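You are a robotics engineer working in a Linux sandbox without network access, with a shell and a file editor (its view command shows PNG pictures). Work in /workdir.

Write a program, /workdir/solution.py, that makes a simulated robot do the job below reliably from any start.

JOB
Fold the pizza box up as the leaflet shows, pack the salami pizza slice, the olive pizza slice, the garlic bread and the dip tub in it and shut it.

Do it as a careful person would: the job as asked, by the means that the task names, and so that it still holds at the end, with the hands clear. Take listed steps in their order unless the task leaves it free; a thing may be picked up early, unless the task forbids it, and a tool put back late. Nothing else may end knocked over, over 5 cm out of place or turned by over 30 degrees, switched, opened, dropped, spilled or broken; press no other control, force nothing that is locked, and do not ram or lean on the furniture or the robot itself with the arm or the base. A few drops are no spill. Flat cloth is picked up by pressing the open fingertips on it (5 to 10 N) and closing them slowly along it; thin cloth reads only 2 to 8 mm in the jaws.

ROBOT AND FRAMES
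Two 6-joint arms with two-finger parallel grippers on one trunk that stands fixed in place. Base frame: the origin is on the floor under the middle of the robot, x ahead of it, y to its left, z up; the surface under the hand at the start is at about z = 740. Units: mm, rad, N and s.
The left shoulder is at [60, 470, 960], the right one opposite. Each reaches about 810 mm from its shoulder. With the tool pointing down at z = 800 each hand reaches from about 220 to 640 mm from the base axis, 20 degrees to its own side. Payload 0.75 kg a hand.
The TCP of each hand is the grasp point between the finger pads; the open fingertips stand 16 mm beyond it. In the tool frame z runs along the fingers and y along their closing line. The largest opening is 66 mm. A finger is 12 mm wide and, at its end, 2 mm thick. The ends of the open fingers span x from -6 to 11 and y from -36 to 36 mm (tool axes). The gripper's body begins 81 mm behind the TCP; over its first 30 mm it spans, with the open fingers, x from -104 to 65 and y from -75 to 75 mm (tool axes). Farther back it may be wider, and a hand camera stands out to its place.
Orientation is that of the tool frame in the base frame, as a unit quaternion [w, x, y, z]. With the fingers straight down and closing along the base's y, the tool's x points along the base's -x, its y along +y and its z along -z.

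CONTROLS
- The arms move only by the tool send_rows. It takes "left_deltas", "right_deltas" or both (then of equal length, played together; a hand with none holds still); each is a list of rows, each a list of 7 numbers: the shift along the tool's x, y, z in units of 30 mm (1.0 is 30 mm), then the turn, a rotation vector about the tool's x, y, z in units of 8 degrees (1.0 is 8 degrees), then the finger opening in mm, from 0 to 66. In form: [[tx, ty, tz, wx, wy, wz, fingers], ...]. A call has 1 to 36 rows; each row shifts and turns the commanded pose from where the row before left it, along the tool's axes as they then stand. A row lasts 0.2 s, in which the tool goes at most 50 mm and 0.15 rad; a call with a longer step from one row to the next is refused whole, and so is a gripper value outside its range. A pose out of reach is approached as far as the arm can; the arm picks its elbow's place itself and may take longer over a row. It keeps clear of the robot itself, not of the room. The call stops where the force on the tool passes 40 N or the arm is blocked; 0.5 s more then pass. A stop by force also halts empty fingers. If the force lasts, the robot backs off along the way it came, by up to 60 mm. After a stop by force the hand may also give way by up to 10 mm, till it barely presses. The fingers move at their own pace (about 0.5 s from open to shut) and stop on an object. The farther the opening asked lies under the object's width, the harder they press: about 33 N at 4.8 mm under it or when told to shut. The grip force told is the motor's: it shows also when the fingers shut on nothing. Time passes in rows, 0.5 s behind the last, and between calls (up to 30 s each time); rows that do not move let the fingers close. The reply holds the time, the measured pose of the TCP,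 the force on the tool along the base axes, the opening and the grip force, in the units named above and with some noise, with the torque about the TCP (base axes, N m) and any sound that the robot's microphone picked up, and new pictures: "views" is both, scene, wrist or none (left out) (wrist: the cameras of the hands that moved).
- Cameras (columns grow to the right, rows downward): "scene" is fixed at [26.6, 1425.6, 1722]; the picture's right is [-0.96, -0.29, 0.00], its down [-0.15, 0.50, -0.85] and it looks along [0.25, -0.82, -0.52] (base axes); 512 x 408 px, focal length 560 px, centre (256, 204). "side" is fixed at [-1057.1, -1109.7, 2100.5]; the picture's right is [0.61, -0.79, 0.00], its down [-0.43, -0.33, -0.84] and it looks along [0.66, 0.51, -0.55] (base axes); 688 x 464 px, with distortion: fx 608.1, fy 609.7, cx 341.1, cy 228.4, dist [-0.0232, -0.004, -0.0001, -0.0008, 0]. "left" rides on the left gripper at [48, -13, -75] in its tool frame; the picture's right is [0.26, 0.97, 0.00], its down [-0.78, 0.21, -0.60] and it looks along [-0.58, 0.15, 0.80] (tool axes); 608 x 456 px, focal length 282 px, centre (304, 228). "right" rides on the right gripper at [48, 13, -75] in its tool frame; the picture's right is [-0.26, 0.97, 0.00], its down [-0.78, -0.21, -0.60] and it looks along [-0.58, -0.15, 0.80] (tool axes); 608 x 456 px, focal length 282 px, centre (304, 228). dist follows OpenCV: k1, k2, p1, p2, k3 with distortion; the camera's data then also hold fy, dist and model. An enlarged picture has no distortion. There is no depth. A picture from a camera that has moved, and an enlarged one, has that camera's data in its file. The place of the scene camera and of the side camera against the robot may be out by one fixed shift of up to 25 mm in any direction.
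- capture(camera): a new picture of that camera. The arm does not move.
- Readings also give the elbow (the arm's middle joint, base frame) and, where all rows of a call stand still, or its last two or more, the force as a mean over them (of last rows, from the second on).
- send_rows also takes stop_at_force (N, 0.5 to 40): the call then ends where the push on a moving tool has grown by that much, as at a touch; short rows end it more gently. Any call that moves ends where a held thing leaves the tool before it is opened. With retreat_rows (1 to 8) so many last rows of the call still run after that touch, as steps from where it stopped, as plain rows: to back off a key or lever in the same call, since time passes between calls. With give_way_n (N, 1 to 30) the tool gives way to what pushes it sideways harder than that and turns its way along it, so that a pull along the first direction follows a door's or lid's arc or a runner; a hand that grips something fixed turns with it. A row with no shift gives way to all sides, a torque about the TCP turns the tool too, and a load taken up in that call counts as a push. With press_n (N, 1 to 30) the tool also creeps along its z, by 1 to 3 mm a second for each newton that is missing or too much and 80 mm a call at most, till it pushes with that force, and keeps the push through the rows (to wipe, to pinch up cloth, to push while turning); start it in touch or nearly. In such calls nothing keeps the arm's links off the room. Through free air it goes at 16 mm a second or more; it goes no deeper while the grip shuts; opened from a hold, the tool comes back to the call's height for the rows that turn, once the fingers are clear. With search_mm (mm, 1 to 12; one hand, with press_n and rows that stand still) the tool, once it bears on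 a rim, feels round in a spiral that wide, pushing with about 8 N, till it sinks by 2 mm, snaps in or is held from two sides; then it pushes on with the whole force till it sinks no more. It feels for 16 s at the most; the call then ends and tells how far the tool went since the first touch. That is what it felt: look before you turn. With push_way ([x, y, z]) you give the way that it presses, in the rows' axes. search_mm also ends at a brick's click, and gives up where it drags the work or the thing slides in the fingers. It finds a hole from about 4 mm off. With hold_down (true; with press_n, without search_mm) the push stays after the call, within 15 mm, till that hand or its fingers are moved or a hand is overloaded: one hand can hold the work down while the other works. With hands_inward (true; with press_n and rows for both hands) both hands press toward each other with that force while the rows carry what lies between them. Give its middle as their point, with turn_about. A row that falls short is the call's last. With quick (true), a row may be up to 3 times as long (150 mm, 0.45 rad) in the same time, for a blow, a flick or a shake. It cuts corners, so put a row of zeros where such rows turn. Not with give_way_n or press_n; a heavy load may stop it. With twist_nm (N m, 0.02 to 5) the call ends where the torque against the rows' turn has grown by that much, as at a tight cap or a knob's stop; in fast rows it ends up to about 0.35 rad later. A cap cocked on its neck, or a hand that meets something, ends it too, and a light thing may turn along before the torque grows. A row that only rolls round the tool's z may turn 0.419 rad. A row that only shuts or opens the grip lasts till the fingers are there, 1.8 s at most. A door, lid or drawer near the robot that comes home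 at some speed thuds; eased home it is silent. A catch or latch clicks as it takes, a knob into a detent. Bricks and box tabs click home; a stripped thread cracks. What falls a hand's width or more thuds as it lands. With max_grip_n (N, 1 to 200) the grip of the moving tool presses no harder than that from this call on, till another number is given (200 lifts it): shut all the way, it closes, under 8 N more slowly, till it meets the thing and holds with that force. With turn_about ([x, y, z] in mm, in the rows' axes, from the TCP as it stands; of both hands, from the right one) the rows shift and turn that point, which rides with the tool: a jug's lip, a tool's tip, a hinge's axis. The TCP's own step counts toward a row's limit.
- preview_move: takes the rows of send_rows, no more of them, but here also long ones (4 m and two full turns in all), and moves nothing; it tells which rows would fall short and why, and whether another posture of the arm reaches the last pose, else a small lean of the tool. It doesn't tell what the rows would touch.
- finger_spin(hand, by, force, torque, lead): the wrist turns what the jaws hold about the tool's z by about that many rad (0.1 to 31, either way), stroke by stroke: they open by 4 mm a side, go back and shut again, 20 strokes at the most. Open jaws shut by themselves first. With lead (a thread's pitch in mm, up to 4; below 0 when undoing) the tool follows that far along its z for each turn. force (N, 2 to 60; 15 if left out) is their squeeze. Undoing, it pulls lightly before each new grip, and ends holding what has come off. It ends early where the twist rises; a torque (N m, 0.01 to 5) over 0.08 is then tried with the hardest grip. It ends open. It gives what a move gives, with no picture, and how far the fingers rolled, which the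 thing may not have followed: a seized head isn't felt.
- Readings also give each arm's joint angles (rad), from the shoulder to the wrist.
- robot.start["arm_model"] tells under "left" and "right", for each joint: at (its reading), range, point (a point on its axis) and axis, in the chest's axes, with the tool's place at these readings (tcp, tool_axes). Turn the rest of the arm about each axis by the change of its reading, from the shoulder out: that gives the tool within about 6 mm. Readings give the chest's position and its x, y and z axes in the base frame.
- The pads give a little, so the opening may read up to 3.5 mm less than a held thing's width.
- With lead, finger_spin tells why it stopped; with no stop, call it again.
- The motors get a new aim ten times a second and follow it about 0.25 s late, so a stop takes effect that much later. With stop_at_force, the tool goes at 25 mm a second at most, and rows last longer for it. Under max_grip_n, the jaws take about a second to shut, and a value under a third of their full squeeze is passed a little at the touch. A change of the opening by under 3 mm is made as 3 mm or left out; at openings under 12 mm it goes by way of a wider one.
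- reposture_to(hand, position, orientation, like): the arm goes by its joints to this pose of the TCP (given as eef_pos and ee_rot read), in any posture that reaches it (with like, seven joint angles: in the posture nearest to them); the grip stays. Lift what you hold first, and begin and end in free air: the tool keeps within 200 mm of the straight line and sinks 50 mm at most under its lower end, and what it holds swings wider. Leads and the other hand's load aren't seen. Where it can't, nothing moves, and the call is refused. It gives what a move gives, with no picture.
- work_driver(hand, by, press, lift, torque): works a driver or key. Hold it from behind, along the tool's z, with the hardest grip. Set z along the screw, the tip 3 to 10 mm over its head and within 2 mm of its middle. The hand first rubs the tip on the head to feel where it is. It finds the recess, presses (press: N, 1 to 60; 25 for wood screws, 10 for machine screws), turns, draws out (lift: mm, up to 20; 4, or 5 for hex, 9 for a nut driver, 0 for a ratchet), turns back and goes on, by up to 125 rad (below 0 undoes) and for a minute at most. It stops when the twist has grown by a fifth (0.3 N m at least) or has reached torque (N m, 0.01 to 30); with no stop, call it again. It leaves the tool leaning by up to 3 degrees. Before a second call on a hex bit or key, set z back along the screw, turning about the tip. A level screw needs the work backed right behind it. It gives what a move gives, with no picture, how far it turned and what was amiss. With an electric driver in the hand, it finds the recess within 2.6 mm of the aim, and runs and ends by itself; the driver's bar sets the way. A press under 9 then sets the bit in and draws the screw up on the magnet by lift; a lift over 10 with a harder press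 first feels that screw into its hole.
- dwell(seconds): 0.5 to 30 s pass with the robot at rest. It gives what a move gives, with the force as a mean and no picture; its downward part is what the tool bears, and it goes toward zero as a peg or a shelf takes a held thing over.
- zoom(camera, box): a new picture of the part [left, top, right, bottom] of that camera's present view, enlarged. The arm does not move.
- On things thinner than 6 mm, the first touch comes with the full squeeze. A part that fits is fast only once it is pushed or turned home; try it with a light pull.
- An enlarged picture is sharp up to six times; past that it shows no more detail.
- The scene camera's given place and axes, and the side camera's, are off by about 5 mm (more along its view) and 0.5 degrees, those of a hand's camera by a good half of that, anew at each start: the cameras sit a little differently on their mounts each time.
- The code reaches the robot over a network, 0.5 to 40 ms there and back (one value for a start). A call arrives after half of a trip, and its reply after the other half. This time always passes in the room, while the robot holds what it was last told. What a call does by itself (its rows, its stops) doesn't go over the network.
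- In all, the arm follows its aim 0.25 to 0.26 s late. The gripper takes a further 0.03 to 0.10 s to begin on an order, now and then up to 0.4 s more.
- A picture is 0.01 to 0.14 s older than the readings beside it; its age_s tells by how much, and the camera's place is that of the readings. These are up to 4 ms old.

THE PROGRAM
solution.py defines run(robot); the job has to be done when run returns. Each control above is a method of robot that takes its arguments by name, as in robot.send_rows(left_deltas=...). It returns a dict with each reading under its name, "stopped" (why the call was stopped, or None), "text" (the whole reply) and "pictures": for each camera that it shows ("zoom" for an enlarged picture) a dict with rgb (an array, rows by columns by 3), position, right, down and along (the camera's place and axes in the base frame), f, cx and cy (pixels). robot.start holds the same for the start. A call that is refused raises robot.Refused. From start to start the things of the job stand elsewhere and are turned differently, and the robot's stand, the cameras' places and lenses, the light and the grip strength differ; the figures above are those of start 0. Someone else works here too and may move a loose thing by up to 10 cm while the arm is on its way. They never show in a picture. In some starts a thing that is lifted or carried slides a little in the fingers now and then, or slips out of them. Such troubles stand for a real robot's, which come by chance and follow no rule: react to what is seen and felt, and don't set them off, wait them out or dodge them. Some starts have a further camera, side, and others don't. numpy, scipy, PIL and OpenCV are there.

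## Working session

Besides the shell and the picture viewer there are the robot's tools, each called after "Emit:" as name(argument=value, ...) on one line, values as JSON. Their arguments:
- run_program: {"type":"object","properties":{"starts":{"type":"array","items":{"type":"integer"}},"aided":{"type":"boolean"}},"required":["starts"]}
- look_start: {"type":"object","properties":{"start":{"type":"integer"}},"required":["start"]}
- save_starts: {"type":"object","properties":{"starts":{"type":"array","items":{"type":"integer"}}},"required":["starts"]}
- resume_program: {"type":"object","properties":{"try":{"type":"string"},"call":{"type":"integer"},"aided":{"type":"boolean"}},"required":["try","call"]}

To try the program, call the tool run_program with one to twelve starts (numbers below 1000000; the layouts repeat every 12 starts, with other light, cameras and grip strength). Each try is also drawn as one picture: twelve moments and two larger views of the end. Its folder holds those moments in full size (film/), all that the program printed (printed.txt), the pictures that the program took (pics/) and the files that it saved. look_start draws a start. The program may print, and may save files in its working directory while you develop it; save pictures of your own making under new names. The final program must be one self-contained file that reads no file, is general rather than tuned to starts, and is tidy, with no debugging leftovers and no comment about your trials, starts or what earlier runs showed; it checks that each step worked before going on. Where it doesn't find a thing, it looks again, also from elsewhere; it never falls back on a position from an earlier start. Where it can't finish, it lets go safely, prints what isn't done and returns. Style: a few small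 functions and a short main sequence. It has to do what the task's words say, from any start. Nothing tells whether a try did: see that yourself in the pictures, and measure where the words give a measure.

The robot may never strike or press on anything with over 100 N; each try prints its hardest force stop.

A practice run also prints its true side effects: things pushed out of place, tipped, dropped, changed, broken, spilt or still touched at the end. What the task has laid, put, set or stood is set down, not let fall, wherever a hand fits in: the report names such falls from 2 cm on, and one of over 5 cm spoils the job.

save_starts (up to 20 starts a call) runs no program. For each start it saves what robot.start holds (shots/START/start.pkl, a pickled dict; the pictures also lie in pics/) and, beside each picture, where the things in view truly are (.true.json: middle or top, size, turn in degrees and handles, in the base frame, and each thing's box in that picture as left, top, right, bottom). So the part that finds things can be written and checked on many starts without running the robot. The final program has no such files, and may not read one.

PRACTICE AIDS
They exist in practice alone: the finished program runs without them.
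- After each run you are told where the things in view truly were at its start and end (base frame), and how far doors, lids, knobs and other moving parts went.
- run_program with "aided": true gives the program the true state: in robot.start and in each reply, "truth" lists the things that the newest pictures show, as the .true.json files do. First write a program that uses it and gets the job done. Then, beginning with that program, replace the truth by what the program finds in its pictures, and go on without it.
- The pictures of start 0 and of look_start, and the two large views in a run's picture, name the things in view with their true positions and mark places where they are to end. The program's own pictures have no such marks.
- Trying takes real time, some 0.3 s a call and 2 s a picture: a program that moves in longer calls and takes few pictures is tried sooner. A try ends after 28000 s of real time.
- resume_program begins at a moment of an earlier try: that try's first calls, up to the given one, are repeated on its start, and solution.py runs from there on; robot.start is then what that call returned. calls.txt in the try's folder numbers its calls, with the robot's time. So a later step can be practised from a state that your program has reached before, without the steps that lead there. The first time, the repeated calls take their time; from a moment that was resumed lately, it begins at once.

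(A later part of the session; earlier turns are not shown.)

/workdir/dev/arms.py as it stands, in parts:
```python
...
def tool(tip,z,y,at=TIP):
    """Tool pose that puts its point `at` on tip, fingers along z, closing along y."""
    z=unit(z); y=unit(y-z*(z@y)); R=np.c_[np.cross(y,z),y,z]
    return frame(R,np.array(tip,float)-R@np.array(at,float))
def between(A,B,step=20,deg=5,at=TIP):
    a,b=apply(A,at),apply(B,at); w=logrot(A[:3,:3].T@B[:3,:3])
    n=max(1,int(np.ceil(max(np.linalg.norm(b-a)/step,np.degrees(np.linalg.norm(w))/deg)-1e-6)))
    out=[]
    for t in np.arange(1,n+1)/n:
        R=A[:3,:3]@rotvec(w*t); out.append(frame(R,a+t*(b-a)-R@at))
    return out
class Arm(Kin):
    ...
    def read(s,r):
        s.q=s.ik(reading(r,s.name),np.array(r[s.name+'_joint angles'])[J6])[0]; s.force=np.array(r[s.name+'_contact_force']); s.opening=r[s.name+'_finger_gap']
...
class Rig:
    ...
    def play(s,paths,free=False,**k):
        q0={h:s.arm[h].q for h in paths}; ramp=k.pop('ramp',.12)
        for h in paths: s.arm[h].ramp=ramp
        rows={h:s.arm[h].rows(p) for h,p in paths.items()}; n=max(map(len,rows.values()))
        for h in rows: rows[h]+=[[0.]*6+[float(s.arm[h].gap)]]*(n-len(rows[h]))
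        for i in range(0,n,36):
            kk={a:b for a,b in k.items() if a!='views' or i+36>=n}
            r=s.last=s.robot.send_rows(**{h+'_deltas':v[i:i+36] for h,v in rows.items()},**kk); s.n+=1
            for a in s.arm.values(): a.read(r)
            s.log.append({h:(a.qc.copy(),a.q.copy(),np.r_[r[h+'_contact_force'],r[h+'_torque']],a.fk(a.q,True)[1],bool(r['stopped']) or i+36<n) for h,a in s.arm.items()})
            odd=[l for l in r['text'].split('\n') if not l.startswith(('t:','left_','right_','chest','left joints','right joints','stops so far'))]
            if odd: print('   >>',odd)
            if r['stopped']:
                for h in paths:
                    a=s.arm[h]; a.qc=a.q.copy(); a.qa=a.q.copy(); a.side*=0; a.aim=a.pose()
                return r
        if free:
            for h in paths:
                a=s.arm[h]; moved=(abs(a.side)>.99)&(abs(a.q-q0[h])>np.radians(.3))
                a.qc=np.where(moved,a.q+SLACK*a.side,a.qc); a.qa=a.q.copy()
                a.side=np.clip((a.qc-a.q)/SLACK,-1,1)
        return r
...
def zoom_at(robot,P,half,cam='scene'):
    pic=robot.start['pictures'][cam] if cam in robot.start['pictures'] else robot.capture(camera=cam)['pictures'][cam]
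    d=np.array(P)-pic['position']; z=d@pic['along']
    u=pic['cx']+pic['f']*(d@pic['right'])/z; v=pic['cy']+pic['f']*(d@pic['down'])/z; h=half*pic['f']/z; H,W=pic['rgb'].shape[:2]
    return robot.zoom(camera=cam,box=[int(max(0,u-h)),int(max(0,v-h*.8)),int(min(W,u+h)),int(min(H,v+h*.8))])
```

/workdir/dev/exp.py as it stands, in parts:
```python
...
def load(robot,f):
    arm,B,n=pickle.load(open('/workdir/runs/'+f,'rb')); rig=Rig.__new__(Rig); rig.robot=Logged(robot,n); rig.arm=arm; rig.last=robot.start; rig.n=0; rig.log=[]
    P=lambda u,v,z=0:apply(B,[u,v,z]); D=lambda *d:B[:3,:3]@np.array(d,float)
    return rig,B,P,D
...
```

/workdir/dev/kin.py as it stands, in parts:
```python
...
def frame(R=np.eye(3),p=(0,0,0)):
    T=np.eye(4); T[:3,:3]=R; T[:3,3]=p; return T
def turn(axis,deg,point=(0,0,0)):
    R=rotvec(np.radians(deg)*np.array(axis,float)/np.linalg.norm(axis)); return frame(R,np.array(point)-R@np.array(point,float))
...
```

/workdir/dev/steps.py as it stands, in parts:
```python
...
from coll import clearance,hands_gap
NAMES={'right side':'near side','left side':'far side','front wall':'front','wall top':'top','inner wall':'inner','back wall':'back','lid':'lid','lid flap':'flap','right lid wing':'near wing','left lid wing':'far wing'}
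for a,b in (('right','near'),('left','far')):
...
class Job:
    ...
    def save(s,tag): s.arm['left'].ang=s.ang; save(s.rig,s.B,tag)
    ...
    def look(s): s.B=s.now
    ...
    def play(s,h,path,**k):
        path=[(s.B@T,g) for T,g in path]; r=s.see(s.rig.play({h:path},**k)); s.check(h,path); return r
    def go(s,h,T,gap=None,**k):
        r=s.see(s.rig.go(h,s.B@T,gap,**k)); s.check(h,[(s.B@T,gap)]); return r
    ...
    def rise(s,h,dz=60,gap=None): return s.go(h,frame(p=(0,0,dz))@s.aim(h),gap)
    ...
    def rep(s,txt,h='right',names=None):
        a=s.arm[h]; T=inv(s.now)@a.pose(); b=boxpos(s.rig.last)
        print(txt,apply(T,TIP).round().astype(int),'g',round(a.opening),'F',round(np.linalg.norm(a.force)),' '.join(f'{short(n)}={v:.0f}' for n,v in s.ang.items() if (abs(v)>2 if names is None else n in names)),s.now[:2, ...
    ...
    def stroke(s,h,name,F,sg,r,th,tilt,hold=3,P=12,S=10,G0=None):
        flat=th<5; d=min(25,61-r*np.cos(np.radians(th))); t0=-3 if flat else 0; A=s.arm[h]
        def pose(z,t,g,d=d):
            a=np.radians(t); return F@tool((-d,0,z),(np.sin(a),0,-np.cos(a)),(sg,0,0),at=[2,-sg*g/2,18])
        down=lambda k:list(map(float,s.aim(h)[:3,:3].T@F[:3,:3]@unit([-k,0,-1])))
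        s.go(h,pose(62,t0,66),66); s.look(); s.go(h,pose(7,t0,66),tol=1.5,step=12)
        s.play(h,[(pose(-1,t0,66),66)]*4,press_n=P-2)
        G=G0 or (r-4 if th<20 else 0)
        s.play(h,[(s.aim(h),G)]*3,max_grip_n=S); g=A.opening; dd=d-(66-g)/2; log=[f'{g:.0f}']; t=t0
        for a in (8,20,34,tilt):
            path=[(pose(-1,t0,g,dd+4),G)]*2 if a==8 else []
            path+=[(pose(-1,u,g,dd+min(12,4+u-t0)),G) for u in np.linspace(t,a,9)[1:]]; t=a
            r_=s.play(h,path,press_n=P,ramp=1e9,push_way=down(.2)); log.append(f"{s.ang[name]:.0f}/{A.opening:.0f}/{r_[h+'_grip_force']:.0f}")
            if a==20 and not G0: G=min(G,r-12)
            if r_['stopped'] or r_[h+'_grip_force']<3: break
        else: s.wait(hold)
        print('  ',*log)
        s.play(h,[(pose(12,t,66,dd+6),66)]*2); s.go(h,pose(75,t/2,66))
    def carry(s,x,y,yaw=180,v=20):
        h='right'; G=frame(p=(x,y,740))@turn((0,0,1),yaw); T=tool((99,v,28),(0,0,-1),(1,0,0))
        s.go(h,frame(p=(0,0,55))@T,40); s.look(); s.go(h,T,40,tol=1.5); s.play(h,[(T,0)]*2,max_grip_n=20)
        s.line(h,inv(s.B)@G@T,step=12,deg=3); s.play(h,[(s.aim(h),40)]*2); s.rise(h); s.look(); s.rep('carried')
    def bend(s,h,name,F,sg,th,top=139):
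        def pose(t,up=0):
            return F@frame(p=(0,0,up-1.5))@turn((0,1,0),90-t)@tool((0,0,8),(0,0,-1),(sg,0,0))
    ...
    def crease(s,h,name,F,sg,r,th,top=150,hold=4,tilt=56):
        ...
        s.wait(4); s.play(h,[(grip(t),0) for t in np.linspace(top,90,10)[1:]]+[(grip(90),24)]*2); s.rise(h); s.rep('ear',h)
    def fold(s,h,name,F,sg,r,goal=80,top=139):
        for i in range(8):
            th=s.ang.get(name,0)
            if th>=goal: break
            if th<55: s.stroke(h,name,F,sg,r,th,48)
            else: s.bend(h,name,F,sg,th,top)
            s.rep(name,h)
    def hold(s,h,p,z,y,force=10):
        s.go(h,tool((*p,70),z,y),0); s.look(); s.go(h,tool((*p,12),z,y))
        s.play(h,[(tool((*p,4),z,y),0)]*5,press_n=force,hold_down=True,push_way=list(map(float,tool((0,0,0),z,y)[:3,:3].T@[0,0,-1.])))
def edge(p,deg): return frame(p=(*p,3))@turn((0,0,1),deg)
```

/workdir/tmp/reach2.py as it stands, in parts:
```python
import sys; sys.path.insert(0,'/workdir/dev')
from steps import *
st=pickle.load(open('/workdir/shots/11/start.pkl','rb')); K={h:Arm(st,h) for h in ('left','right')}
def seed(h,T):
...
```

View /workdir/tmp/a.png

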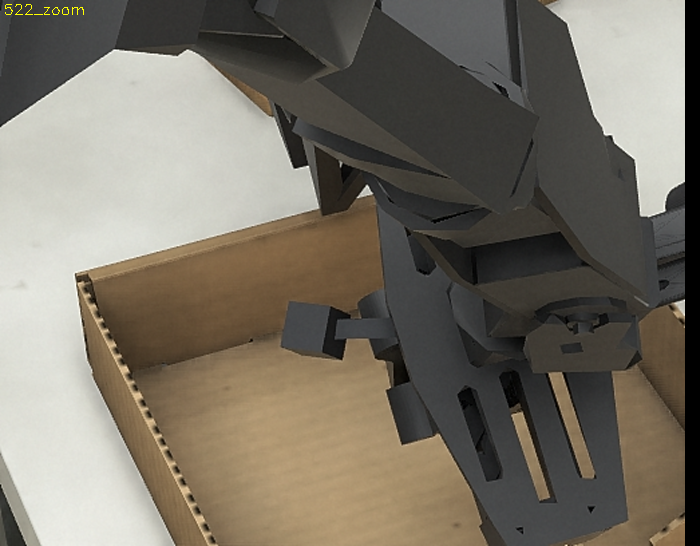

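```bash
cd /workdir; cat tmp/reach2.py; cat > tmp/reach4.py <<'E'
import sys; sys.path.insert(0,'/workdir/dev')
from steps import *
st=pickle.load(open('/workdir/shots/11/start.pkl','rb'))
def check(h,path):
    a=Arm(st,h); q=a.q; E=0; Q=[]
    for M in between(a.pose(),path[0],20,6): q,e=a.ik(M,q)
    for M in path: q,e=a.ik(M,q); E=max(E,e); Q.append(q)
    Q=np.degrees(Q); return f'e{E:.0f} q5min {abs(Q[:,4]).min():.0f} step {abs(np.diff(Q,axis=0)).max():.0f} q6 {Q[:,5].min():.0f}..{Q[:,5].max():.0f}'
for c in ((385,20),(385,-10),(400,30),(370,30)):
    B=frame(p=(*c,740))@turn((0,0,1),180)
    for n,F,sg in (('nw',edge((91.7,260),0),1),('fw',edge((-91.7,260),180),-1),('fw230',edge((-91.7,230),180),-1),('flap',edge((0,343),90),-1)):
        P=[B@F@tool((28*np.cos(np.radians(90+t)),0,28*np.sin(np.radians(90+t))),(np.sin(np.radians(t)),0,-np.cos(np.radians(t))),(sg,0,0)) for t in range(0,57,4)]
        print(c,n,check('right',P))
E
python3 tmp/reach4.py
```

```text
import sys; sys.path.insert(0,'/workdir/dev')
from steps import *
st=pickle.load(open('/workdir/shots/11/start.pkl','rb')); K={h:Arm(st,h) for h in ('left','right')}
def seed(h,T):
    p=T[:3,3]-K[h].point[0]; w=np.arctan2(p[1],p[0]); best=None
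    for q6 in (-2.5,-1,0,1,2.5):
        q,e=K[h].ik(T,[w,.3,1.4,0,1.4,q6])
        if best is None or e<best[1]: best=(q,e)
    return best
def check(h,path):
    q,e=seed(h,path[0]); Q=[q];E=[e]
    for T in path[1:]:
        q,e=K[h].ik(T,q); Q.append(q); E.append(e)
    Q=np.array(Q); W=np.array([np.linalg.norm(T[:3,3]-T[:3,2]*250-K[h].point[1]) for T in path])
    ok=np.array(E)<1; n=len(ok) if ok.all() else ok.argmin()
    if n<2: return 0,0,0,0
    return n,abs(Q[:n,4]).min(),abs(np.diff(Q[:n,3])).max(),abs(Q[:n,5]).max()
if __name__=='__main__':
  ts=np.arange(0,51,2.)
  for name,F,h in (('near',edge((96.5,0),0),'right'),('far',edge((-96.5,0),180),'right'),('nwing',edge((91.7,260),0),'right'),('fwing',edge((-91.7,260),180),'right'),('flap',edge((0,343),90),'right'),('inner',edge((0,-156),-90),'right'),('inner',edge((0,-156),-90),'left')):
    for sg in (1,-1):
        out=[]
        for yc in (20,-40,-100,-160,-220,-280):
            B=frame(p=(385,yc,740))@turn((0,0,1),180)
            n,a,b,c=check(h,[B@F@tool((-15,0,0),(np.sin(np.radians(t)),0,-np.cos(np.radians(t))),(sg,0,0),at=[2,-sg*28,18]) for t in ts])
            out.append(f'{ts[n-1] if n else 0:3.0f} {a:.2f} {b:.2f} {c:.1f}')
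        print(f'{name:6}{h[0]}{sg:3}',' | '.join(out))
(385, 20) nw e0 q5min 37 step 5 q6 -70..-45
(385, 20) fw e0 q5min 22 step 17 q6 -61..72
(385, 20) fw230 e0 q5min 25 step 15 q6 -58..67
(385, 20) flap e0 q5min 40 step 6 q6 24..62
(385, -10) nw e0 q5min 35 step 5 q6 -73..-49
(385, -10) fw e0 q5min 19 step 21 q6 -64..77
(385, -10) fw230 e0 q5min 22 step 17 q6 -61..72
(385, -10) flap e0 q5min 39 step 7 q6 20..63
(400, 30) nw e0 q5min 39 step 5 q6 -69..-46
(400, 30) fw e0 q5min 22 step 17 q6 -61..69
(400, 30) fw230 e0 q5min 26 step 15 q6 -58..64
(400, 30) flap e0 q5min 42 step 6 q6 25..60
(370, 30) nw e0 q5min 37 step 6 q6 -69..-42
(370, 30) fw e0 q5min 23 step 17 q6 -59..72
(370, 30) fw230 e0 q5min 26 step 14 q6 -56..67
(370, 30) flap e0 q5min 39 step 6 q6 27..64
```

```bash
cd /workdir; python3 - <<'E'
s=open('dev/steps.py').read()
a=s.index("    def fold("); b=s.index("    def hold(")
s=s[:a]+"""    def fold(s,h,name,F,sg,r,goal=84,top=156):
        for i in range(8):
            th=s.ang.get(name,0)
            if th>=goal: break
            if th<55: s.stroke(h,name,F,sg,r,th,48); s.rep(name,h,[name])
            else: s.crease(h,name,F,sg,r,th,top,tilt=55)
"""+s[b:]
open('dev/steps.py','w').write(s)
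E
cat > solution.py <<'E'
import sys,time; sys.path.insert(0,'/workdir/dev')
from steps import *
FR=['front','top','inner']
def run(robot):
    s=J=Job(robot,'053_start11/a.pkl'); J.look()
    T=lambda z:tool((0,-99,z),(0,.2,-1),(-1,0,0))
    s.go('left',T(75),66); s.look(); s.go('left',T(56),tol=2); s.play('left',[(T(50),66)]*5,press_n=12); s.rep('press','left',FR); s.rise('left'); s.rep('free','left',FR)
    s.go('left',tool((0,-380,220),(0,0,-1),(0,-1,0)))
    s.carry(385,20); s.save('a')
    s.fold('right','near wing',edge((91.7,260),0),1,40.7); s.save('b')
    s.carry(385,20)
    s.fold('right','far wing',edge((-91.7,250),180),-1,40.7); s.save('c')
    s.carry(385,20)
    s.fold('right','flap',edge((0,343),90),-1,40.5,top=162); s.save('d')
E
```

```text
(no output)
```

Emit:
resume_program(try="053_start11", call=451, aided=true)

```text
start 11: the program ran to its end; ended at 1780 s after 245 calls; force stops 5, the hardest at 49 N; side effects: none; picture: runs/054_start11/film.png
truly, at the start (base frame, mm): pizza box middle [463.0, -104.0, 741.0], turned 176.0 degrees; salami pizza slice middle [687.0, 292.0, 762.0], turned -165.0 degrees; pizza box inside top [463.0, -106.0, 743.0], turned 176.0 degrees; olive pizza slice middle [599.0, 254.0, 762.0], turned 10.0 degrees; garlic bread middle [508.0, 243.0, 761.0], turned 108.0 degrees; dip tub middle [431.0, 227.0, 763.0], turned 102.0 degrees; pizza board middle [569.0, 257.0, 746.0], turned 102.0 degrees; pizza box right side middle [342.0, -97.0, 741.0], turned to 0.0 degrees (shut 90.0, open 0.0); pizza box right front ear middle [350.0, 30.0, 741.0], turned to -0.0 degrees (shut 90.0, open 0.0); pizza box right back ear middle [335.0, -222.0, 741.0], turned to 0.0 degrees (shut 90.0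, open 0.0); pizza box front wall middle [470.0, 21.0, 741.0], turned to -0.0 degrees (shut 90.0, open 0.0); pizza box wall top middle [472.0, 49.0, 741.0], turned to 0.0 degrees (shut 90.0, open 0.0); pizza box inner wall middle [474.0, 75.0, 741.0], turned to 0.0 degrees (shut 90.0, open 0.0); pizza box back wall middle [455.0, -230.0, 741.0], turned to -0.0 degrees (shut 90.0, open 0.0); pizza box right lid wing middle [336.0, -346.0, 741.0], turned to 0.0 degrees (shut 90.0, open 0.0); pizza box left side middle [583.0, -112.0, 741.0], turned to 0.0 degrees (shut 90.0, open 0.0)
truly, at the end (base frame, mm): pizza box middle [621.0, -61.0, 742.0], turned 81.0 degrees; salami pizza slice middle [686.0, 306.0, 762.0], turned -163.0 degrees; pizza box inside top [619.0, -61.0, 743.0], turned 81.0 degrees; olive pizza slice middle [599.0, 265.0, 762.0], turned 13.0 degrees; garlic bread middle [509.0, 251.0, 761.0], turned 111.0 degrees; dip tub middle [433.0, 231.0, 763.0], turned 105.0 degrees; pizza box lid flap middle [277.0, -7.0, 760.0], turned to 73.4 degrees (shut 90.0, open 0.0); pizza box lid middle [378.0, -23.0, 741.0], turned to 0.2 degrees (shut 90.0, open 0.0); pizza box left lid wing middle [360.0, -114.0, 760.0], turned to 85.3 degrees (shut 90.0, open 0.0); pizza box right lid wing middle [390.0, 75.0, 759.0], turned to 70.9 degrees (shut 90.0, open 0.0); pizza box back wall middle [497.0, -41.0, 742.0], turned to -0.3 degrees (shut 90.0, open 0.0); pizza box left back ear middle [510.0, -115.0, 766.0], turned to 84.2 degrees (shut 90.0, open 0.0); pizza box right back ear middle [532.0, 24.0, 766.0], turned to 84.7 degrees (shut 90.0, open 0.0); pizza board middle [569.0, 267.0, 746.0], turned 105.0 degrees; pizza box left side middle [606.0, -157.0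, 766.0], turned to 88.7 degrees (shut 90.0, open 0.0); pizza box right side middle [636.0, 35.0, 766.0], turned to 88.7 degrees (shut 90.0, open 0.0)
truly, parts that move: pizza box right side turns from 90 (shut) to 0 (open) degrees: 0 at the start, 0 to 90.1 on the way, 88.7 at the end; pizza box right front ear turns from 90 (shut) to 0 (open) degrees: -0 at the start, -0 to -0 on the way, -0 at the end; pizza box right back ear turns from 90 (shut) to 0 (open) degrees: 0 at the start, 0 to 86 on the way, 84.7 at the end; pizza box front wall turns from 90 (shut) to 0 (open) degrees: -0 at the start, -0 to 90.6 on the way, 89.5 at the end; pizza box wall top turns from 90 (shut) to 0 (open) degrees: 0 at the start, 0 to 96.6 on the way, 79.8 at the end; pizza box inner wall turns from 90 (shut) to 0 (open) degrees: 0 at the start, 0 to 109.1 on the way, 99.2 at the end; pizza box back wall turns from 90 (shut) to 0 (open) degrees: -0 at the start, -3.6 to 5.3 on the way, -0.3 at the end; pizza box right lid wing turns from 90 (shut) to 0 (open) degrees: 0 at the start, 0 to 123.8 on the way, 70.9 at the end

crease [-90 252  84] g 36 F 8 fw=86 [603  64] 135 
== saved c at call 603
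carried [177 271 144] g 40 F 19 ns=89 nbe=85 nfe=90 nw=71 front=90 fs=89 fbe=85 top=80 inner=99 fw=86 ffe=90 [603  64] 135 
   59 14/50/9 30/48/8 12/30/0
flap [ -4 372  76] g 66 F 17 flap=13 [621  70] 133 
   >> ['right hand out of reach, approached as far as the arm can: row 5 (row 5: joint 2 at its end (1 is at the shoulder); short by 1.0 mm and 0.017 rad)']
   60 27/58/9 45/53/9 46/36/10 53/36/10
   >> ['right hand out of reach, approached as far as the arm can: row 1 (row 1: joint 2 at its end (1 is at the shoulder); short by 36.0 mm and 0.14 rad)']
flap [  0 380  36] g 66 F 18 flap=27 [643  75] 132 
   >> ['right hand out of reach, approached as far as the arm can: row 2 (row 2: joint 2 at its end (1 is at the shoulder); short by 11.0 mm and 0.0 rad)']
   58 44/53/8 55/36/6 67/30/8 74/25/10
flap [  6 361  25] g 66 F 15 flap=41 [678  96] 128 
   >> ['right hand out of reach, approached as far as the arm can: row 6 (row 6: joint 2 at its end (1 is at the shoulder); short by 4.0 mm and 0.017 rad)']
   >> ['right hand out of reach, approached as far as the arm can: row 1 (row 1: joint 2 at its end (1 is at the shoulder); short by 32.0 mm and 0.07 rad)']
   24 99/19/10 113/18/8 106/3/10 108/3/9
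   >> ['right hand out of reach, approached as far as the arm can: row 1 (row 1: joint 2 at its end (1 is at the shoulder); short by 9.0 mm and 0.035 rad)']
flap [  1 352  23] g 65 F 22 flap=62 [688 100] 127 
   !! close right 0 ('rail', 'lid')
  turned [ -5 322 143] g 2 F 7 flap=90 [680  98] 127 TILT10
   !! close right 0 ('rail', 'lid')
  top [ -6 320 153] g 2 F 13 flap=88 [680  98] 127 TILT12
crease [-23 311 140] g 36 F 22 flap=62 [675  81] 118 
   !! close right 0 ('rail', 'lid')
  turned [-16 321 146] g 2 F 20 flap=94 [671  93] 117 TILT12
   !! close right 0 ('rail', 'lid')
  top [-16 321 145] g 2 F 16 flap=94 [672  93] 117 TILT12
crease [-31 290 149] g 36 F 16 flap=62 [659  26] 100 
   !! close right 1 ('rail', 'lid')
  turned [-26 310 177] g 2 F 10 flap=101 [642  57] 102 TILT17
   !! close right 1 ('rail', 'lid')
  top [-26 309 184] g 2 F 10 flap=100 [643  60] 102 TILT18
crease [ -8 296 139] g 36 F 4 flap=62 [621 -60] 81 
   !! close right 0 ('d405', 'far wing')
  turned [ -5 319  85] g 2 F 29 flap=127 [633 -45] 81 TILT5
   !! close right 0 ('rail', 'lid')
  top [ -6 319  86] g 2 F 6 flap=127 [636 -44] 81 TILT5
crease [ -4 341  79] g 36 F 9 flap=73 [621 -61] 81 
== saved d at call 696
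```

```bash
cd /workdir; head -60 runs/054_start11/printed.txt | cut -c1-190
```

```text
   !! hands 17
   !! hands 18
press [ -1 -97  50] g 65 F 23 front=91 top=80 inner=100 [393 -74] 180 
free [  0 -99  95] g 66 F 8 front=90 top=80 inner=99 [393 -75] 180 
carried [100  21  81] g 40 F 7 ns=89 nbe=86 nfe=90 front=90 fs=89 fbe=85 top=80 inner=99 ffe=90 [385  19] 180 
== saved a at call 464
   >> ['stopped in row 4 (right hand): the force on the tool passed its limit at 49 N (the readings are from after the stop); the commanded pose is now the measured one']
   37 0/35/0
near wing [131 260  72] g 66 F 10 nw=0 [401  23] 182 
   >> ['stopped in row 4 (right hand): the force on the tool passed its limit at 47 N (the readings are from after the stop); the commanded pose is now the measured one']
   39 0/36/0
   >> ['stopped in row 2 (right hand): the force on the tool passed its limit at 40 N (the readings are from after the stop); the commanded pose is now the measured one']
near wing [140 266  78] g 66 F 14 nw=1 [426  32] 184 
   56 12/46/10 1/35/0
near wing [122 263  73] g 66 F 14 nw=1 [444  36] 184 
   60 15/49/10 30/46/9 12/29/0
near wing [125 262  74] g 66 F 16 nw=12 [463  39] 185 
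   60 26/59/10 44/54/8 20/27/0
   >> ['stopped in row 2 (right hand): the force on the tool passed its limit at 40 N (the readings are from after the stop); the commanded pose is now the measured one']
near wing [131 266  83] g 66 F 17 nw=17 [482  49] 187 
   !! out of reach right 16.5 [ 432.7 -218.5  765.3]
   >> ['right hand out of reach, approached as far as the arm can: row 6 (row 6: joint 2 at its end (1 is at the shoulder); short by 0.0 mm and 0.017 rad)']
   61 31/59/10 50/52/8 53/35/10 63/35/8
near wing [128 264  39] g 66 F 19 nw=33 [500  48] 186 
   >> ['right hand out of reach, approached as far as the arm can: row 4 (row 4: joint 2 at its end (1 is at the shoulder); short by 0.0 mm and 0.017 rad)']
   14 91/9/9 108/7/9 120/2/10 124/3/10
   >> ['stopped in row 2 (right hand): the force on the tool passed its limit at 48 N (the readings are from after the stop); the commanded pose is now the measured one']
near wing [103 266  84] g 66 F 23 nw=72 [504  52] 186 
  turned [ 83 264 145] g 2 F 6 nw=87 [540  83] 188 TILT29
  top [ 83 264 150] g 2 F 18 nw=85 [538  82] 189 TILT30
crease [ 56 236 153] g 36 F 24 nw=72 [611  56] 145 
== saved b at call 543
carried [218 232  84] g 40 F 8 ns=89 nbe=85 nfe=90 nw=72 front=90 fs=89 fbe=85 top=80 inner=99 ffe=90 [611  56] 145 
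   55 18/55/8 35/53/9 17/31/0
far wing [-110  251   69] g 66 F 7 fw=17 [610  57] 143 
   59 31/57/9 45/49/5 47/36/10 62/36/9
far wing [-116  247   67] g 66 F 8 fw=32 [607  59] 140 
   55 48/52/10 56/34/5 68/30/9 87/27/8
far wing [-115  247   69] g 66 F 8 fw=48 [605  63] 136 
   28 91/27/8 103/4/4 118/3/10 131/3/10
far wing [-105  248   70] g 66 F 8 fw=75 [602  64] 135 
  turned [-70 250  20] g 2 F 15 fw=143 [603  64] 135 
   !! close right 5 ('rail', 'lid')
  top [-71 249  19] g 2 F 21 fw=145 [604  65] 134 
crease [-90 252  84] g 36 F 8 fw=86 [603  64] 135 
== saved c at call 603
carried [177 271 144] g 40 F 19 ns=89 nbe=85 nfe=90 nw=71 front=90 fs=89 fbe=85 top=80 inner=99 fw=86 ffe=90 [603  64] 135 
   59 14/50/9 30/48/8 12/30/0
flap [ -4 372  76] g 66 F 17 flap=13 [621  70] 133 
   >> ['right hand out of reach, approached as far as the arm can: row 5 (row 5: joint 2 at its end (1 is at the shoulder); short by 1.0 mm and 0.017 rad)']
   60 27/58/9 45/53/9 46/36/10 53/36/10
   >> ['right hand out of reach, approached as far as the arm can: row 1 (row 1: joint 2 at its end (1 is at the shoulder); short by 36.0 mm and 0.14 rad)']
flap [  0 380  36] g 66 F 18 flap=27 [643  75] 132 
   >> ['right hand out of reach, approached as far as the arm can: row 2 (row 2: joint 2 at its end (1 is at the shoulder); short by 11.0 mm and 0.0 rad)']
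   58 44/53/8 55/36/6 67/30/8 74/25/10
flap [  6 361  25] g 66 F 15 flap=41 [678  96] 128 
   >> ['right hand out of reach, approached as far as the arm can: row 6 (row 6: joint 2 at its end (1 is at the shoulder); short by 4.0 mm and 0.017 rad)']
   >> ['right hand out of reach, approached as far as the arm can: row 1 (row 1: joint 2 at its end (1 is at the shoulder); short by 32.0 mm and 0.07 rad)']
   24 99/19/10 113/18/8 106/3/10 108/3/9
   >> ['right hand out of reach, approached as far as the arm can: row 1 (row 1: joint 2 at its end (1 is at the shoulder); short by 9.0 mm and 0.035 rad)']
```

```bash
cd /workdir
python3 - <<'E'
s=open('dev/arms.py').read()
s=s.replace("            if r['stopped']:\n","            if r['stopped'] or 'out of reach' in r['text']:\n")
open('dev/arms.py','w').write(s)
s=open('dev/steps.py').read()
s=s.replace("        s.play(h,[(pose(-1,t0,66),66)]*4,press_n=P-2)\n","        s.play(h,[(pose(z,t0,66),66) for z in (5,3,1,0,-1)]); f0=np.linalg.norm(A.force)\n        s.play(h,[(pose(-1,t0,66),66)]*3,press_n=P-2); f1=np.linalg.norm(A.force)\n")
s=s.replace("log=[f'{g:.0f}']","log=[f'F{f0:.0f},{f1:.0f} g{g:.0f}']")
s=s.replace("""def fold(s,h,name,F,sg,r,goal=84,top=156):
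        for i in range(8):
            th=s.ang.get(name,0)
            if th>=goal: break
""","""def fold(s,h,name,F,sg,r,place,goal=84,top=156):
        for i in range(8):
            th=s.ang.get(name,0)
            if th>=goal: break
            G=frame(p=(*place,740))@turn((0,0,1),180)
            if np.linalg.norm((G@F-s.now@F)[:3,3])>30: s.carry(*place)
""")
open('dev/steps.py','w').write(s)
E
cat > solution.py <<'E'
import sys,time; sys.path.insert(0,'/workdir/dev')
from steps import *
def run(robot):
    s=J=Job(robot,'054_start11/a.pkl'); J.look()
    s.fold('right','near wing',edge((91.7,260),0),1,40.7,(395,20)); s.save('b')
    s.fold('right','far wing',edge((-91.7,250),180),-1,40.7,(395,20)); s.save('c')
    s.fold('right','flap',edge((0,343),90),-1,40.5,(395,20),top=162); s.save('d')
E
sed -i "s/s.look(); s.rep('carried')/s.look(); s.rep('carried',names=[])/" dev/steps.py
```

```text
(no output)
```

Emit:
resume_program(try="054_start11", call=464, aided=true)

```text
start 11: the program ran to its end; ended at 2063 s after 406 calls; force stops 0; side effects: none; picture: runs/055_start11/film.png
truly, at the start (base frame, mm): pizza box middle [463.0, -104.0, 741.0], turned 176.0 degrees; salami pizza slice middle [687.0, 292.0, 762.0], turned -165.0 degrees; pizza box inside top [463.0, -106.0, 743.0], turned 176.0 degrees; olive pizza slice middle [599.0, 254.0, 762.0], turned 10.0 degrees; garlic bread middle [508.0, 243.0, 761.0], turned 108.0 degrees; dip tub middle [431.0, 227.0, 763.0], turned 102.0 degrees; pizza board middle [569.0, 257.0, 746.0], turned 102.0 degrees; pizza box right side middle [342.0, -97.0, 741.0], turned to 0.0 degrees (shut 90.0, open 0.0); pizza box right front ear middle [350.0, 30.0, 741.0], turned to -0.0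 degrees (shut 90.0, open 0.0); pizza box right back ear middle [335.0, -222.0, 741.0], turned to 0.0 degrees (shut 90.0, open 0.0); pizza box front wall middle [470.0, 21.0, 741.0], turned to -0.0 degrees (shut 90.0, open 0.0); pizza box wall top middle [472.0, 49.0, 741.0], turned to 0.0 degrees (shut 90.0, open 0.0); pizza box inner wall middle [474.0, 75.0, 741.0], turned to 0.0 degrees (shut 90.0, open 0.0); pizza box back wall middle [455.0, -230.0, 741.0], turned to -0.0 degrees (shut 90.0, open 0.0); pizza box right lid wing middle [336.0, -346.0, 741.0], turned to 0.0 degrees (shut 90.0, open 0.0); pizza box left side middle [583.0, -112.0, 741.0], turned to 0.0 degrees (shut 90.0, open 0.0)
truly, at the end (base frame, mm): pizza box middle [285.0, 283.0, 752.0], turned -178.0 degrees; salami pizza slice middle [687.0, 291.0, 762.0], turned -165.0 degrees; pizza box inside top [284.0, 282.0, 754.0], turned -178.0 degrees; olive pizza slice middle [600.0, 254.0, 762.0], turned 10.0 degrees; garlic bread middle [506.0, 245.0, 761.0], turned 111.0 degrees; dip tub middle [344.0, 151.0, 751.0], turned 77.0 degrees; pizza box lid flap middle [296.0, -79.0, 754.0], turned to 1.4 degrees (shut 90.0, open 0.0); pizza box lid middle [292.0, 37.0, 754.0], turned to -0.8 degrees (shut 90.0, open 0.0); pizza box left lid wing middle [399.0, 38.0, 783.0], turned to 1.0 degrees (shut 90.0, open 0.0); pizza box right lid wing middle [186.0, 30.0, 738.0], turned to 38.8 degrees (shut 90.0, open 0.0); pizza box left side middle [372.0, 287.0, 800.0], turned to 88.5 degrees (shut 90.0, open 0.0); pizza box left back ear middle [350.0, 182.0, 796.0], turned to 78.3 degrees (shut 90.0, open 0.0); pizza box wall top middle [269.0, 382.0, 797.0], turned to 75.6 degrees (shut 90.0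, open 0.0); pizza box back wall middle [288.0, 158.0, 754.0], turned to -0.6 degrees (shut 90.0, open 0.0); pizza box inner wall middle [275.0, 378.0, 775.0], turned to 103.3 degrees (shut 90.0, open 0.0); pizza box front wall middle [276.0, 385.0, 773.0], turned to 89.6 degrees (shut 90.0, open 0.0)
truly, parts that move: pizza box right side turns from 90 (shut) to 0 (open) degrees: 0 at the start, 0 to 88.9 on the way, 88.7 at the end; pizza box right front ear turns from 90 (shut) to 0 (open) degrees: -0 at the start, -0 to -0 on the way, -0 at the end; pizza box right back ear turns from 90 (shut) to 0 (open) degrees: 0 at the start, 0 to 85.6 on the way, 85.1 at the end; pizza box front wall turns from 90 (shut) to 0 (open) degrees: -0 at the start, -0 to 90.6 on the way, 89.6 at the end; pizza box wall top turns from 90 (shut) to 0 (open) degrees: 0 at the start, 0 to 79.8 on the way, 75.6 at the end; pizza box inner wall turns from 90 (shut) to 0 (open) degrees: 0 at the start, 0 to 103.5 on the way, 103.3 at the end; pizza box back wall turns from 90 (shut) to 0 (open) degrees: -0 at the start, -4.3 to 0.2 on the way, -0.6 at the end; pizza box right lid wing turns from 90 (shut) to 0 (open) degrees: 0 at the start, 0 to 96.7 on the way, 38.8 at the end
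ILT7
carried [ 56 275 161] g 40 F 9  [322 273] 186 TILT7
   >> ['right hand out of reach, approached as far as the arm can: row 5 (row 5: joint 2 at its end (1 is at the shoulder); short by 1.0 mm and 0.0 rad)']
   F29,3 g38 1/38/0
far wing [-96 268  92] g 66 F 16 fw=1 [321 275] 184 TILT7
carried [ 48 276 147] g 40 F 14  [321 275] 184 TILT7
   F18,8 g37 1/37/0
far wing [-92 258  61] g 66 F 6 fw=1 [316 274] 185 TILT7
   >> ["right hand out of reach, approached as far as the arm can: row 12 (row 12: the arm would meet the robot's body; short by 10.0 mm and 0.0 rad)"]
carried [ 49 277 148] g 40 F 20  [316 274] 185 TILT7
   >> ['right hand out of reach, approached as far as the arm can: row 4 (row 4: joint 2 at its end (1 is at the shoulder); short by 2.0 mm and 0.0 rad)']
   F15,28 g36 1/36/0
far wing [-88 267  79] g 66 F 8 fw=1 [322 273] 183 TILT7
carried [ 43 279 148] g 40 F 8  [322 273] 183 TILT7
   F6,26 g38 1/38/0
far wing [-96 254  65] g 66 F 28 fw=1 [319 273] 184 TILT6
carried [ 44 277 157] g 40 F 12  [319 273] 184 TILT6
   F1,15 g38 1/36/0
far wing [-110  243   20] g 65 F 1 fw=1 [307 259] 182 TILT4
   >> ["right hand out of reach, approached as far as the arm can: row 13 (row 13: the arm would meet the robot's body; short by 15.0 mm and 0.0 rad)"]
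carried [ 25 262 163] g 40 F 2  [305 259] 183 TILT9
   F8,33 g37 1/37/0
far wing [-84 272  86] g 66 F 8 fw=1 [305 259] 183 TILT9
== saved c at call 733
carried [ 24 262 145] g 40 F 16  [305 259] 183 TILT9
   F12,20 g57 7/36/0
flap [  0 358  70] g 66 F 18 flap=1 [303 260] 183 TILT10
carried [ 24 263 162] g 40 F 14  [302 260] 183 TILT10
   F12,18 g56 7/36/0
flap [ -1 358  71] g 66 F 16 flap=1 [301 258] 183 TILT10
carried [ 21 261 146] g 40 F 21  [301 258] 183 TILT10
   F15,24 g38 7/35/0
flap [ -1 367  71] g 66 F 8 flap=2 [295 269] 184 TILT11
carried [ 20 270 144] g 40 F 22  [294 269] 184 TILT11
   F11,16 g57 7/36/0
flap [ -2 358  71] g 66 F 19 flap=2 [295 270] 183 TILT12
carried [ 18 275 146] g 40 F 12  [295 270] 183 TILT12
   F14,21 g57 7/36/0
flap [ -2 358  65] g 66 F 17 flap=1 [290 272] 184 TILT13
carried [ 16 279 148] g 40 F 24  [289 272] 184 TILT13
   F19,21 g57 7/35/0
flap [ -6 357  68] g 66 F 18 flap=1 [286 271] 183 TILT14
carried [  8 275 145] g 40 F 8  [286 271] 183 TILT14
   F18,21 g40 7/36/0
flap [ -1 368  69] g 66 F 8 flap=2 [284 281] 183 TILT13
carried [  6 287 152] g 40 F 18  [284 281] 183 TILT13
   F17,17 g58 7/36/0
flap [ -6 359  70] g 66 F 18 flap=1 [284 283] 182 TILT15
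== saved d at call 870
```

```bash
cd /workdir; head -32 runs/055_start11/printed.txt | cut -c1-190
```

```text
   F15,23 g64 15/60/10 0/36/0
near wing [113 262  74] g 66 F 13 nw=1 [397  21] 180 
   F15,26 g56 0/36/0
near wing [132 263  75] g 66 F 13 nw=0 [415  27] 182 
   F6,25 g57 13/47/9 5/36/0
near wing [125 262  79] g 66 F 16 nw=5 [432  31] 183 
carried [101  22  81] g 40 F 8  [397  21] 181 
   F17,25 g56 16/43/10 30/42/8 11/28/0
near wing [128 264  80] g 66 F 14 nw=11 [417  28] 182 
carried [101  23  82] g 40 F 7  [396  22] 181 
   F7,24 g60 24/59/10 42/53/9 19/28/0
near wing [125 261  80] g 66 F 14 nw=19 [408  28] 183 
   F6,25 g61 34/59/8 51/50/6 55/35/10 69/34/9
near wing [117 262  78] g 66 F 17 nw=37 [428  28] 183 TILT24
   !! out of reach right 82.8 [299.   84.2 804.7]
   >> ['heard: thud']
carried [113 379 149] g 40 F 23  [421 367] 178 TILT8
   >> ['right hand out of reach, approached as far as the arm can: row 10 (row 10: joint 2 at its end (1 is at the shoulder); short by 3.0 mm and 0.017 rad)']
   >> ['right hand out of reach, approached as far as the arm can: row 8 (row 8: joint 2 at its end (1 is at the shoulder); short by 2.0 mm and 0.017 rad)']
   F27,27 g8 61/8/10 71/8/11 80/8/11 81/8/10
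near wing [104 258  75] g 66 F 6 nw=45 [365 317] 187 TILT13
   !! hands 6
carried [112 311 146] g 40 F 5  [365 317] 187 TILT13
   >> ['right hand out of reach, approached as far as the arm can: row 3 (row 3: joint 2 at its end (1 is at the shoulder); short by 7.0 mm and 0.0 rad)']
   >> ['right hand out of reach, approached as far as the arm can: row 5 (row 5: joint 2 at its end (1 is at the shoulder); short by 2.0 mm and 0.017 rad)']
   F22,17 g32 54/32/9 68/22/8 70/7/9 97/7/9
near wing [ 81 235  60] g 66 F 20 nw=54 [319 272] 193 TILT9
== saved b at call 589
   >> ["right hand out of reach, approached as far as the arm can: row 10 (row 10: the arm would meet the robot's body; short by 9.0 mm and 0.035 rad)"]
carried [ 83 253  93] g 40 F 8  [319 272] 193 TILT9
   >> ['right hand out of reach, approached as far as the arm can: row 10 (row 10: joint 2 at its end (1 is at the shoulder); short by 9.0 mm and 0.017 rad)']
   F14,8 g36 1/36/0
```

```bash
cd /workdir; sed -n '528,552p' runs/055_start11/calls.txt | cut -c1-150
```

```text
528 1404.8 s send_rows
529 1407.4 s send_rows
530 1409.6 s send_rows
531 1410.5 s send_rows
532 1411.7 s send_rows
533 1412.8 s send_rows
534 1414.4 s send_rows
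535 1415.1 s send_rows
536 1416.6 s send_rows
537 1417.8 s send_rows
538 1423.7 s send_rows
539 1426.2 s send_rows
540 1428.4 s send_rows
541 1430.6 s send_rows
542 1432.7 s send_rows
543 1436.3 s dwell
544 1437.2 s send_rows
545 1438.7 s send_rows
546 1441.6 s send_rows
547 1444.9 s send_rows
548 1445.6 s send_rows
549 1446.3 s send_rows
550 1447.3 s send_rows
551 1452.9 s send_rows
552 1453.9 s send_rows
```

```bash
cd /workdir; cat > solution.py <<'E'
import sys,time; sys.path.insert(0,'/workdir/dev')
from steps import *
def run(robot):
    print([(t['name'],t['centre'],t.get('now'),t.get('tilt')) for t in robot.start['truth']][:4],robot.start['right_eef_pos'],robot.start['right_finger_gap'])
    zoom_at(robot,(330,-230,790),150); robot.capture(camera='right')
E
```

```text
(no output)
```

Emit:
resume_program(try="055_start11", call=545, aided=true)

```text
start 11: the program crashed; ended at 1439 s after 0 calls; force stops 0; side effects: pizza box lid is still touched; picture: runs/056_start11/film.png
truly, at the start (base frame, mm): pizza box middle [463.0, -104.0, 741.0], turned 176.0 degrees; salami pizza slice middle [687.0, 292.0, 762.0], turned -165.0 degrees; pizza box inside top [463.0, -106.0, 743.0], turned 176.0 degrees; olive pizza slice middle [599.0, 254.0, 762.0], turned 10.0 degrees; garlic bread middle [508.0, 243.0, 761.0], turned 108.0 degrees; dip tub middle [431.0, 227.0, 763.0], turned 102.0 degrees; pizza board middle [569.0, 257.0, 746.0], turned 102.0 degrees; pizza box right side middle [342.0, -97.0, 741.0], turned to 0.0 degrees (shut 90.0, open 0.0); pizza box right front ear middle [350.0, 30.0, 741.0], turned to -0.0 degrees (shut 90.0, open 0.0); pizza box right back ear middle [335.0, -222.0, 741.0], turned to 0.0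 degrees (shut 90.0, open 0.0); pizza box front wall middle [470.0, 21.0, 741.0], turned to -0.0 degrees (shut 90.0, open 0.0); pizza box wall top middle [472.0, 49.0, 741.0], turned to 0.0 degrees (shut 90.0, open 0.0); pizza box inner wall middle [474.0, 75.0, 741.0], turned to 0.0 degrees (shut 90.0, open 0.0); pizza box back wall middle [455.0, -230.0, 741.0], turned to -0.0 degrees (shut 90.0, open 0.0); pizza box right lid wing middle [336.0, -346.0, 741.0], turned to 0.0 degrees (shut 90.0, open 0.0); pizza box left side middle [583.0, -112.0, 741.0], turned to 0.0 degrees (shut 90.0, open 0.0)
truly, at the end (base frame, mm): pizza box middle [428.0, 28.0, 810.0], turned -175.0 degrees; salami pizza slice middle [687.0, 291.0, 762.0], turned -165.0 degrees; pizza box inside top [427.0, 27.0, 812.0], turned -175.0 degrees; olive pizza slice middle [599.0, 254.0, 762.0], turned 10.0 degrees; garlic bread middle [508.0, 243.0, 761.0], turned 108.0 degrees; dip tub middle [432.0, 226.0, 763.0], turned 102.0 degrees; pizza box right lid wing middle [335.0, -228.0, 805.0], turned to 36.9 degrees (shut 90.0, open 0.0); pizza box lid middle [438.0, -216.0, 834.0], turned to -5.2 degrees (shut 90.0, open 0.0); pizza box lid flap middle [446.0, -332.0, 838.0], turned to 0.7 degrees (shut 90.0, open 0.0); pizza box right back ear middle [355.0, -73.0, 822.0], turned to 85.5 degrees (shut 90.0, open 0.0); pizza box back wall middle [430.0, -96.0, 829.0], turned to -3.1 degrees (shut 90.0, open 0.0); pizza box left lid wing middle [540.0, -211.0, 876.0], turned to 0.9 degrees (shut 90.0, open 0.0); pizza box wall top middle [408.0, 132.0, 839.0], turned to 79.7 degrees (shut 90.0, open 0.0); pizza box left back ear middle [485.0, -62.0, 875.0], turned to 85.0 degrees (shut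 90.0, open 0.0); pizza box front wall middle [417.0, 132.0, 816.0], turned to 89.5 degrees (shut 90.0, open 0.0); pizza box inner wall middle [416.0, 125.0, 818.0], turned to 99.3 degrees (shut 90.0, open 0.0)
truly, parts that move: pizza box right side turns from 90 (shut) to 0 (open) degrees: 0 at the start, 0 to 88.9 on the way, 88.9 at the end; pizza box right front ear turns from 90 (shut) to 0 (open) degrees: -0 at the start, -0 to 89.6 on the way, 89.6 at the end; pizza box right back ear turns from 90 (shut) to 0 (open) degrees: 0 at the start, 0 to 85.6 on the way, 85.5 at the end; pizza box front wall turns from 90 (shut) to 0 (open) degrees: -0 at the start, -0 to 89.5 on the way, 89.5 at the end; pizza box wall top turns from 90 (shut) to 0 (open) degrees: 0 at the start, 0 to 79.7 on the way, 79.7 at the end; pizza box inner wall turns from 90 (shut) to 0 (open) degrees: 0 at the start, 0 to 99.3 on the way, 99.3 at the end; pizza box back wall turns from 90 (shut) to 0 (open) degrees: -0 at the start, -3.1 to 0.2 on the way, -3.1 at the end; pizza box right lid wing turns from 90 (shut) to 0 (open) degrees: 0 at the start, 0 to 69.4 on the way, 36.9 at the end
Traceback (most recent call last):
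  File "solution.py", line 4, in run
    print([(t['name'],t['centre'],t.get('now'),t.get('tilt')) for t in robot.start['truth']][:4],robot.start['right_eef_pos'],robot.start['right_finger_gap'])
                      ~^^^^^^^^^^
KeyError: 'centre'
```

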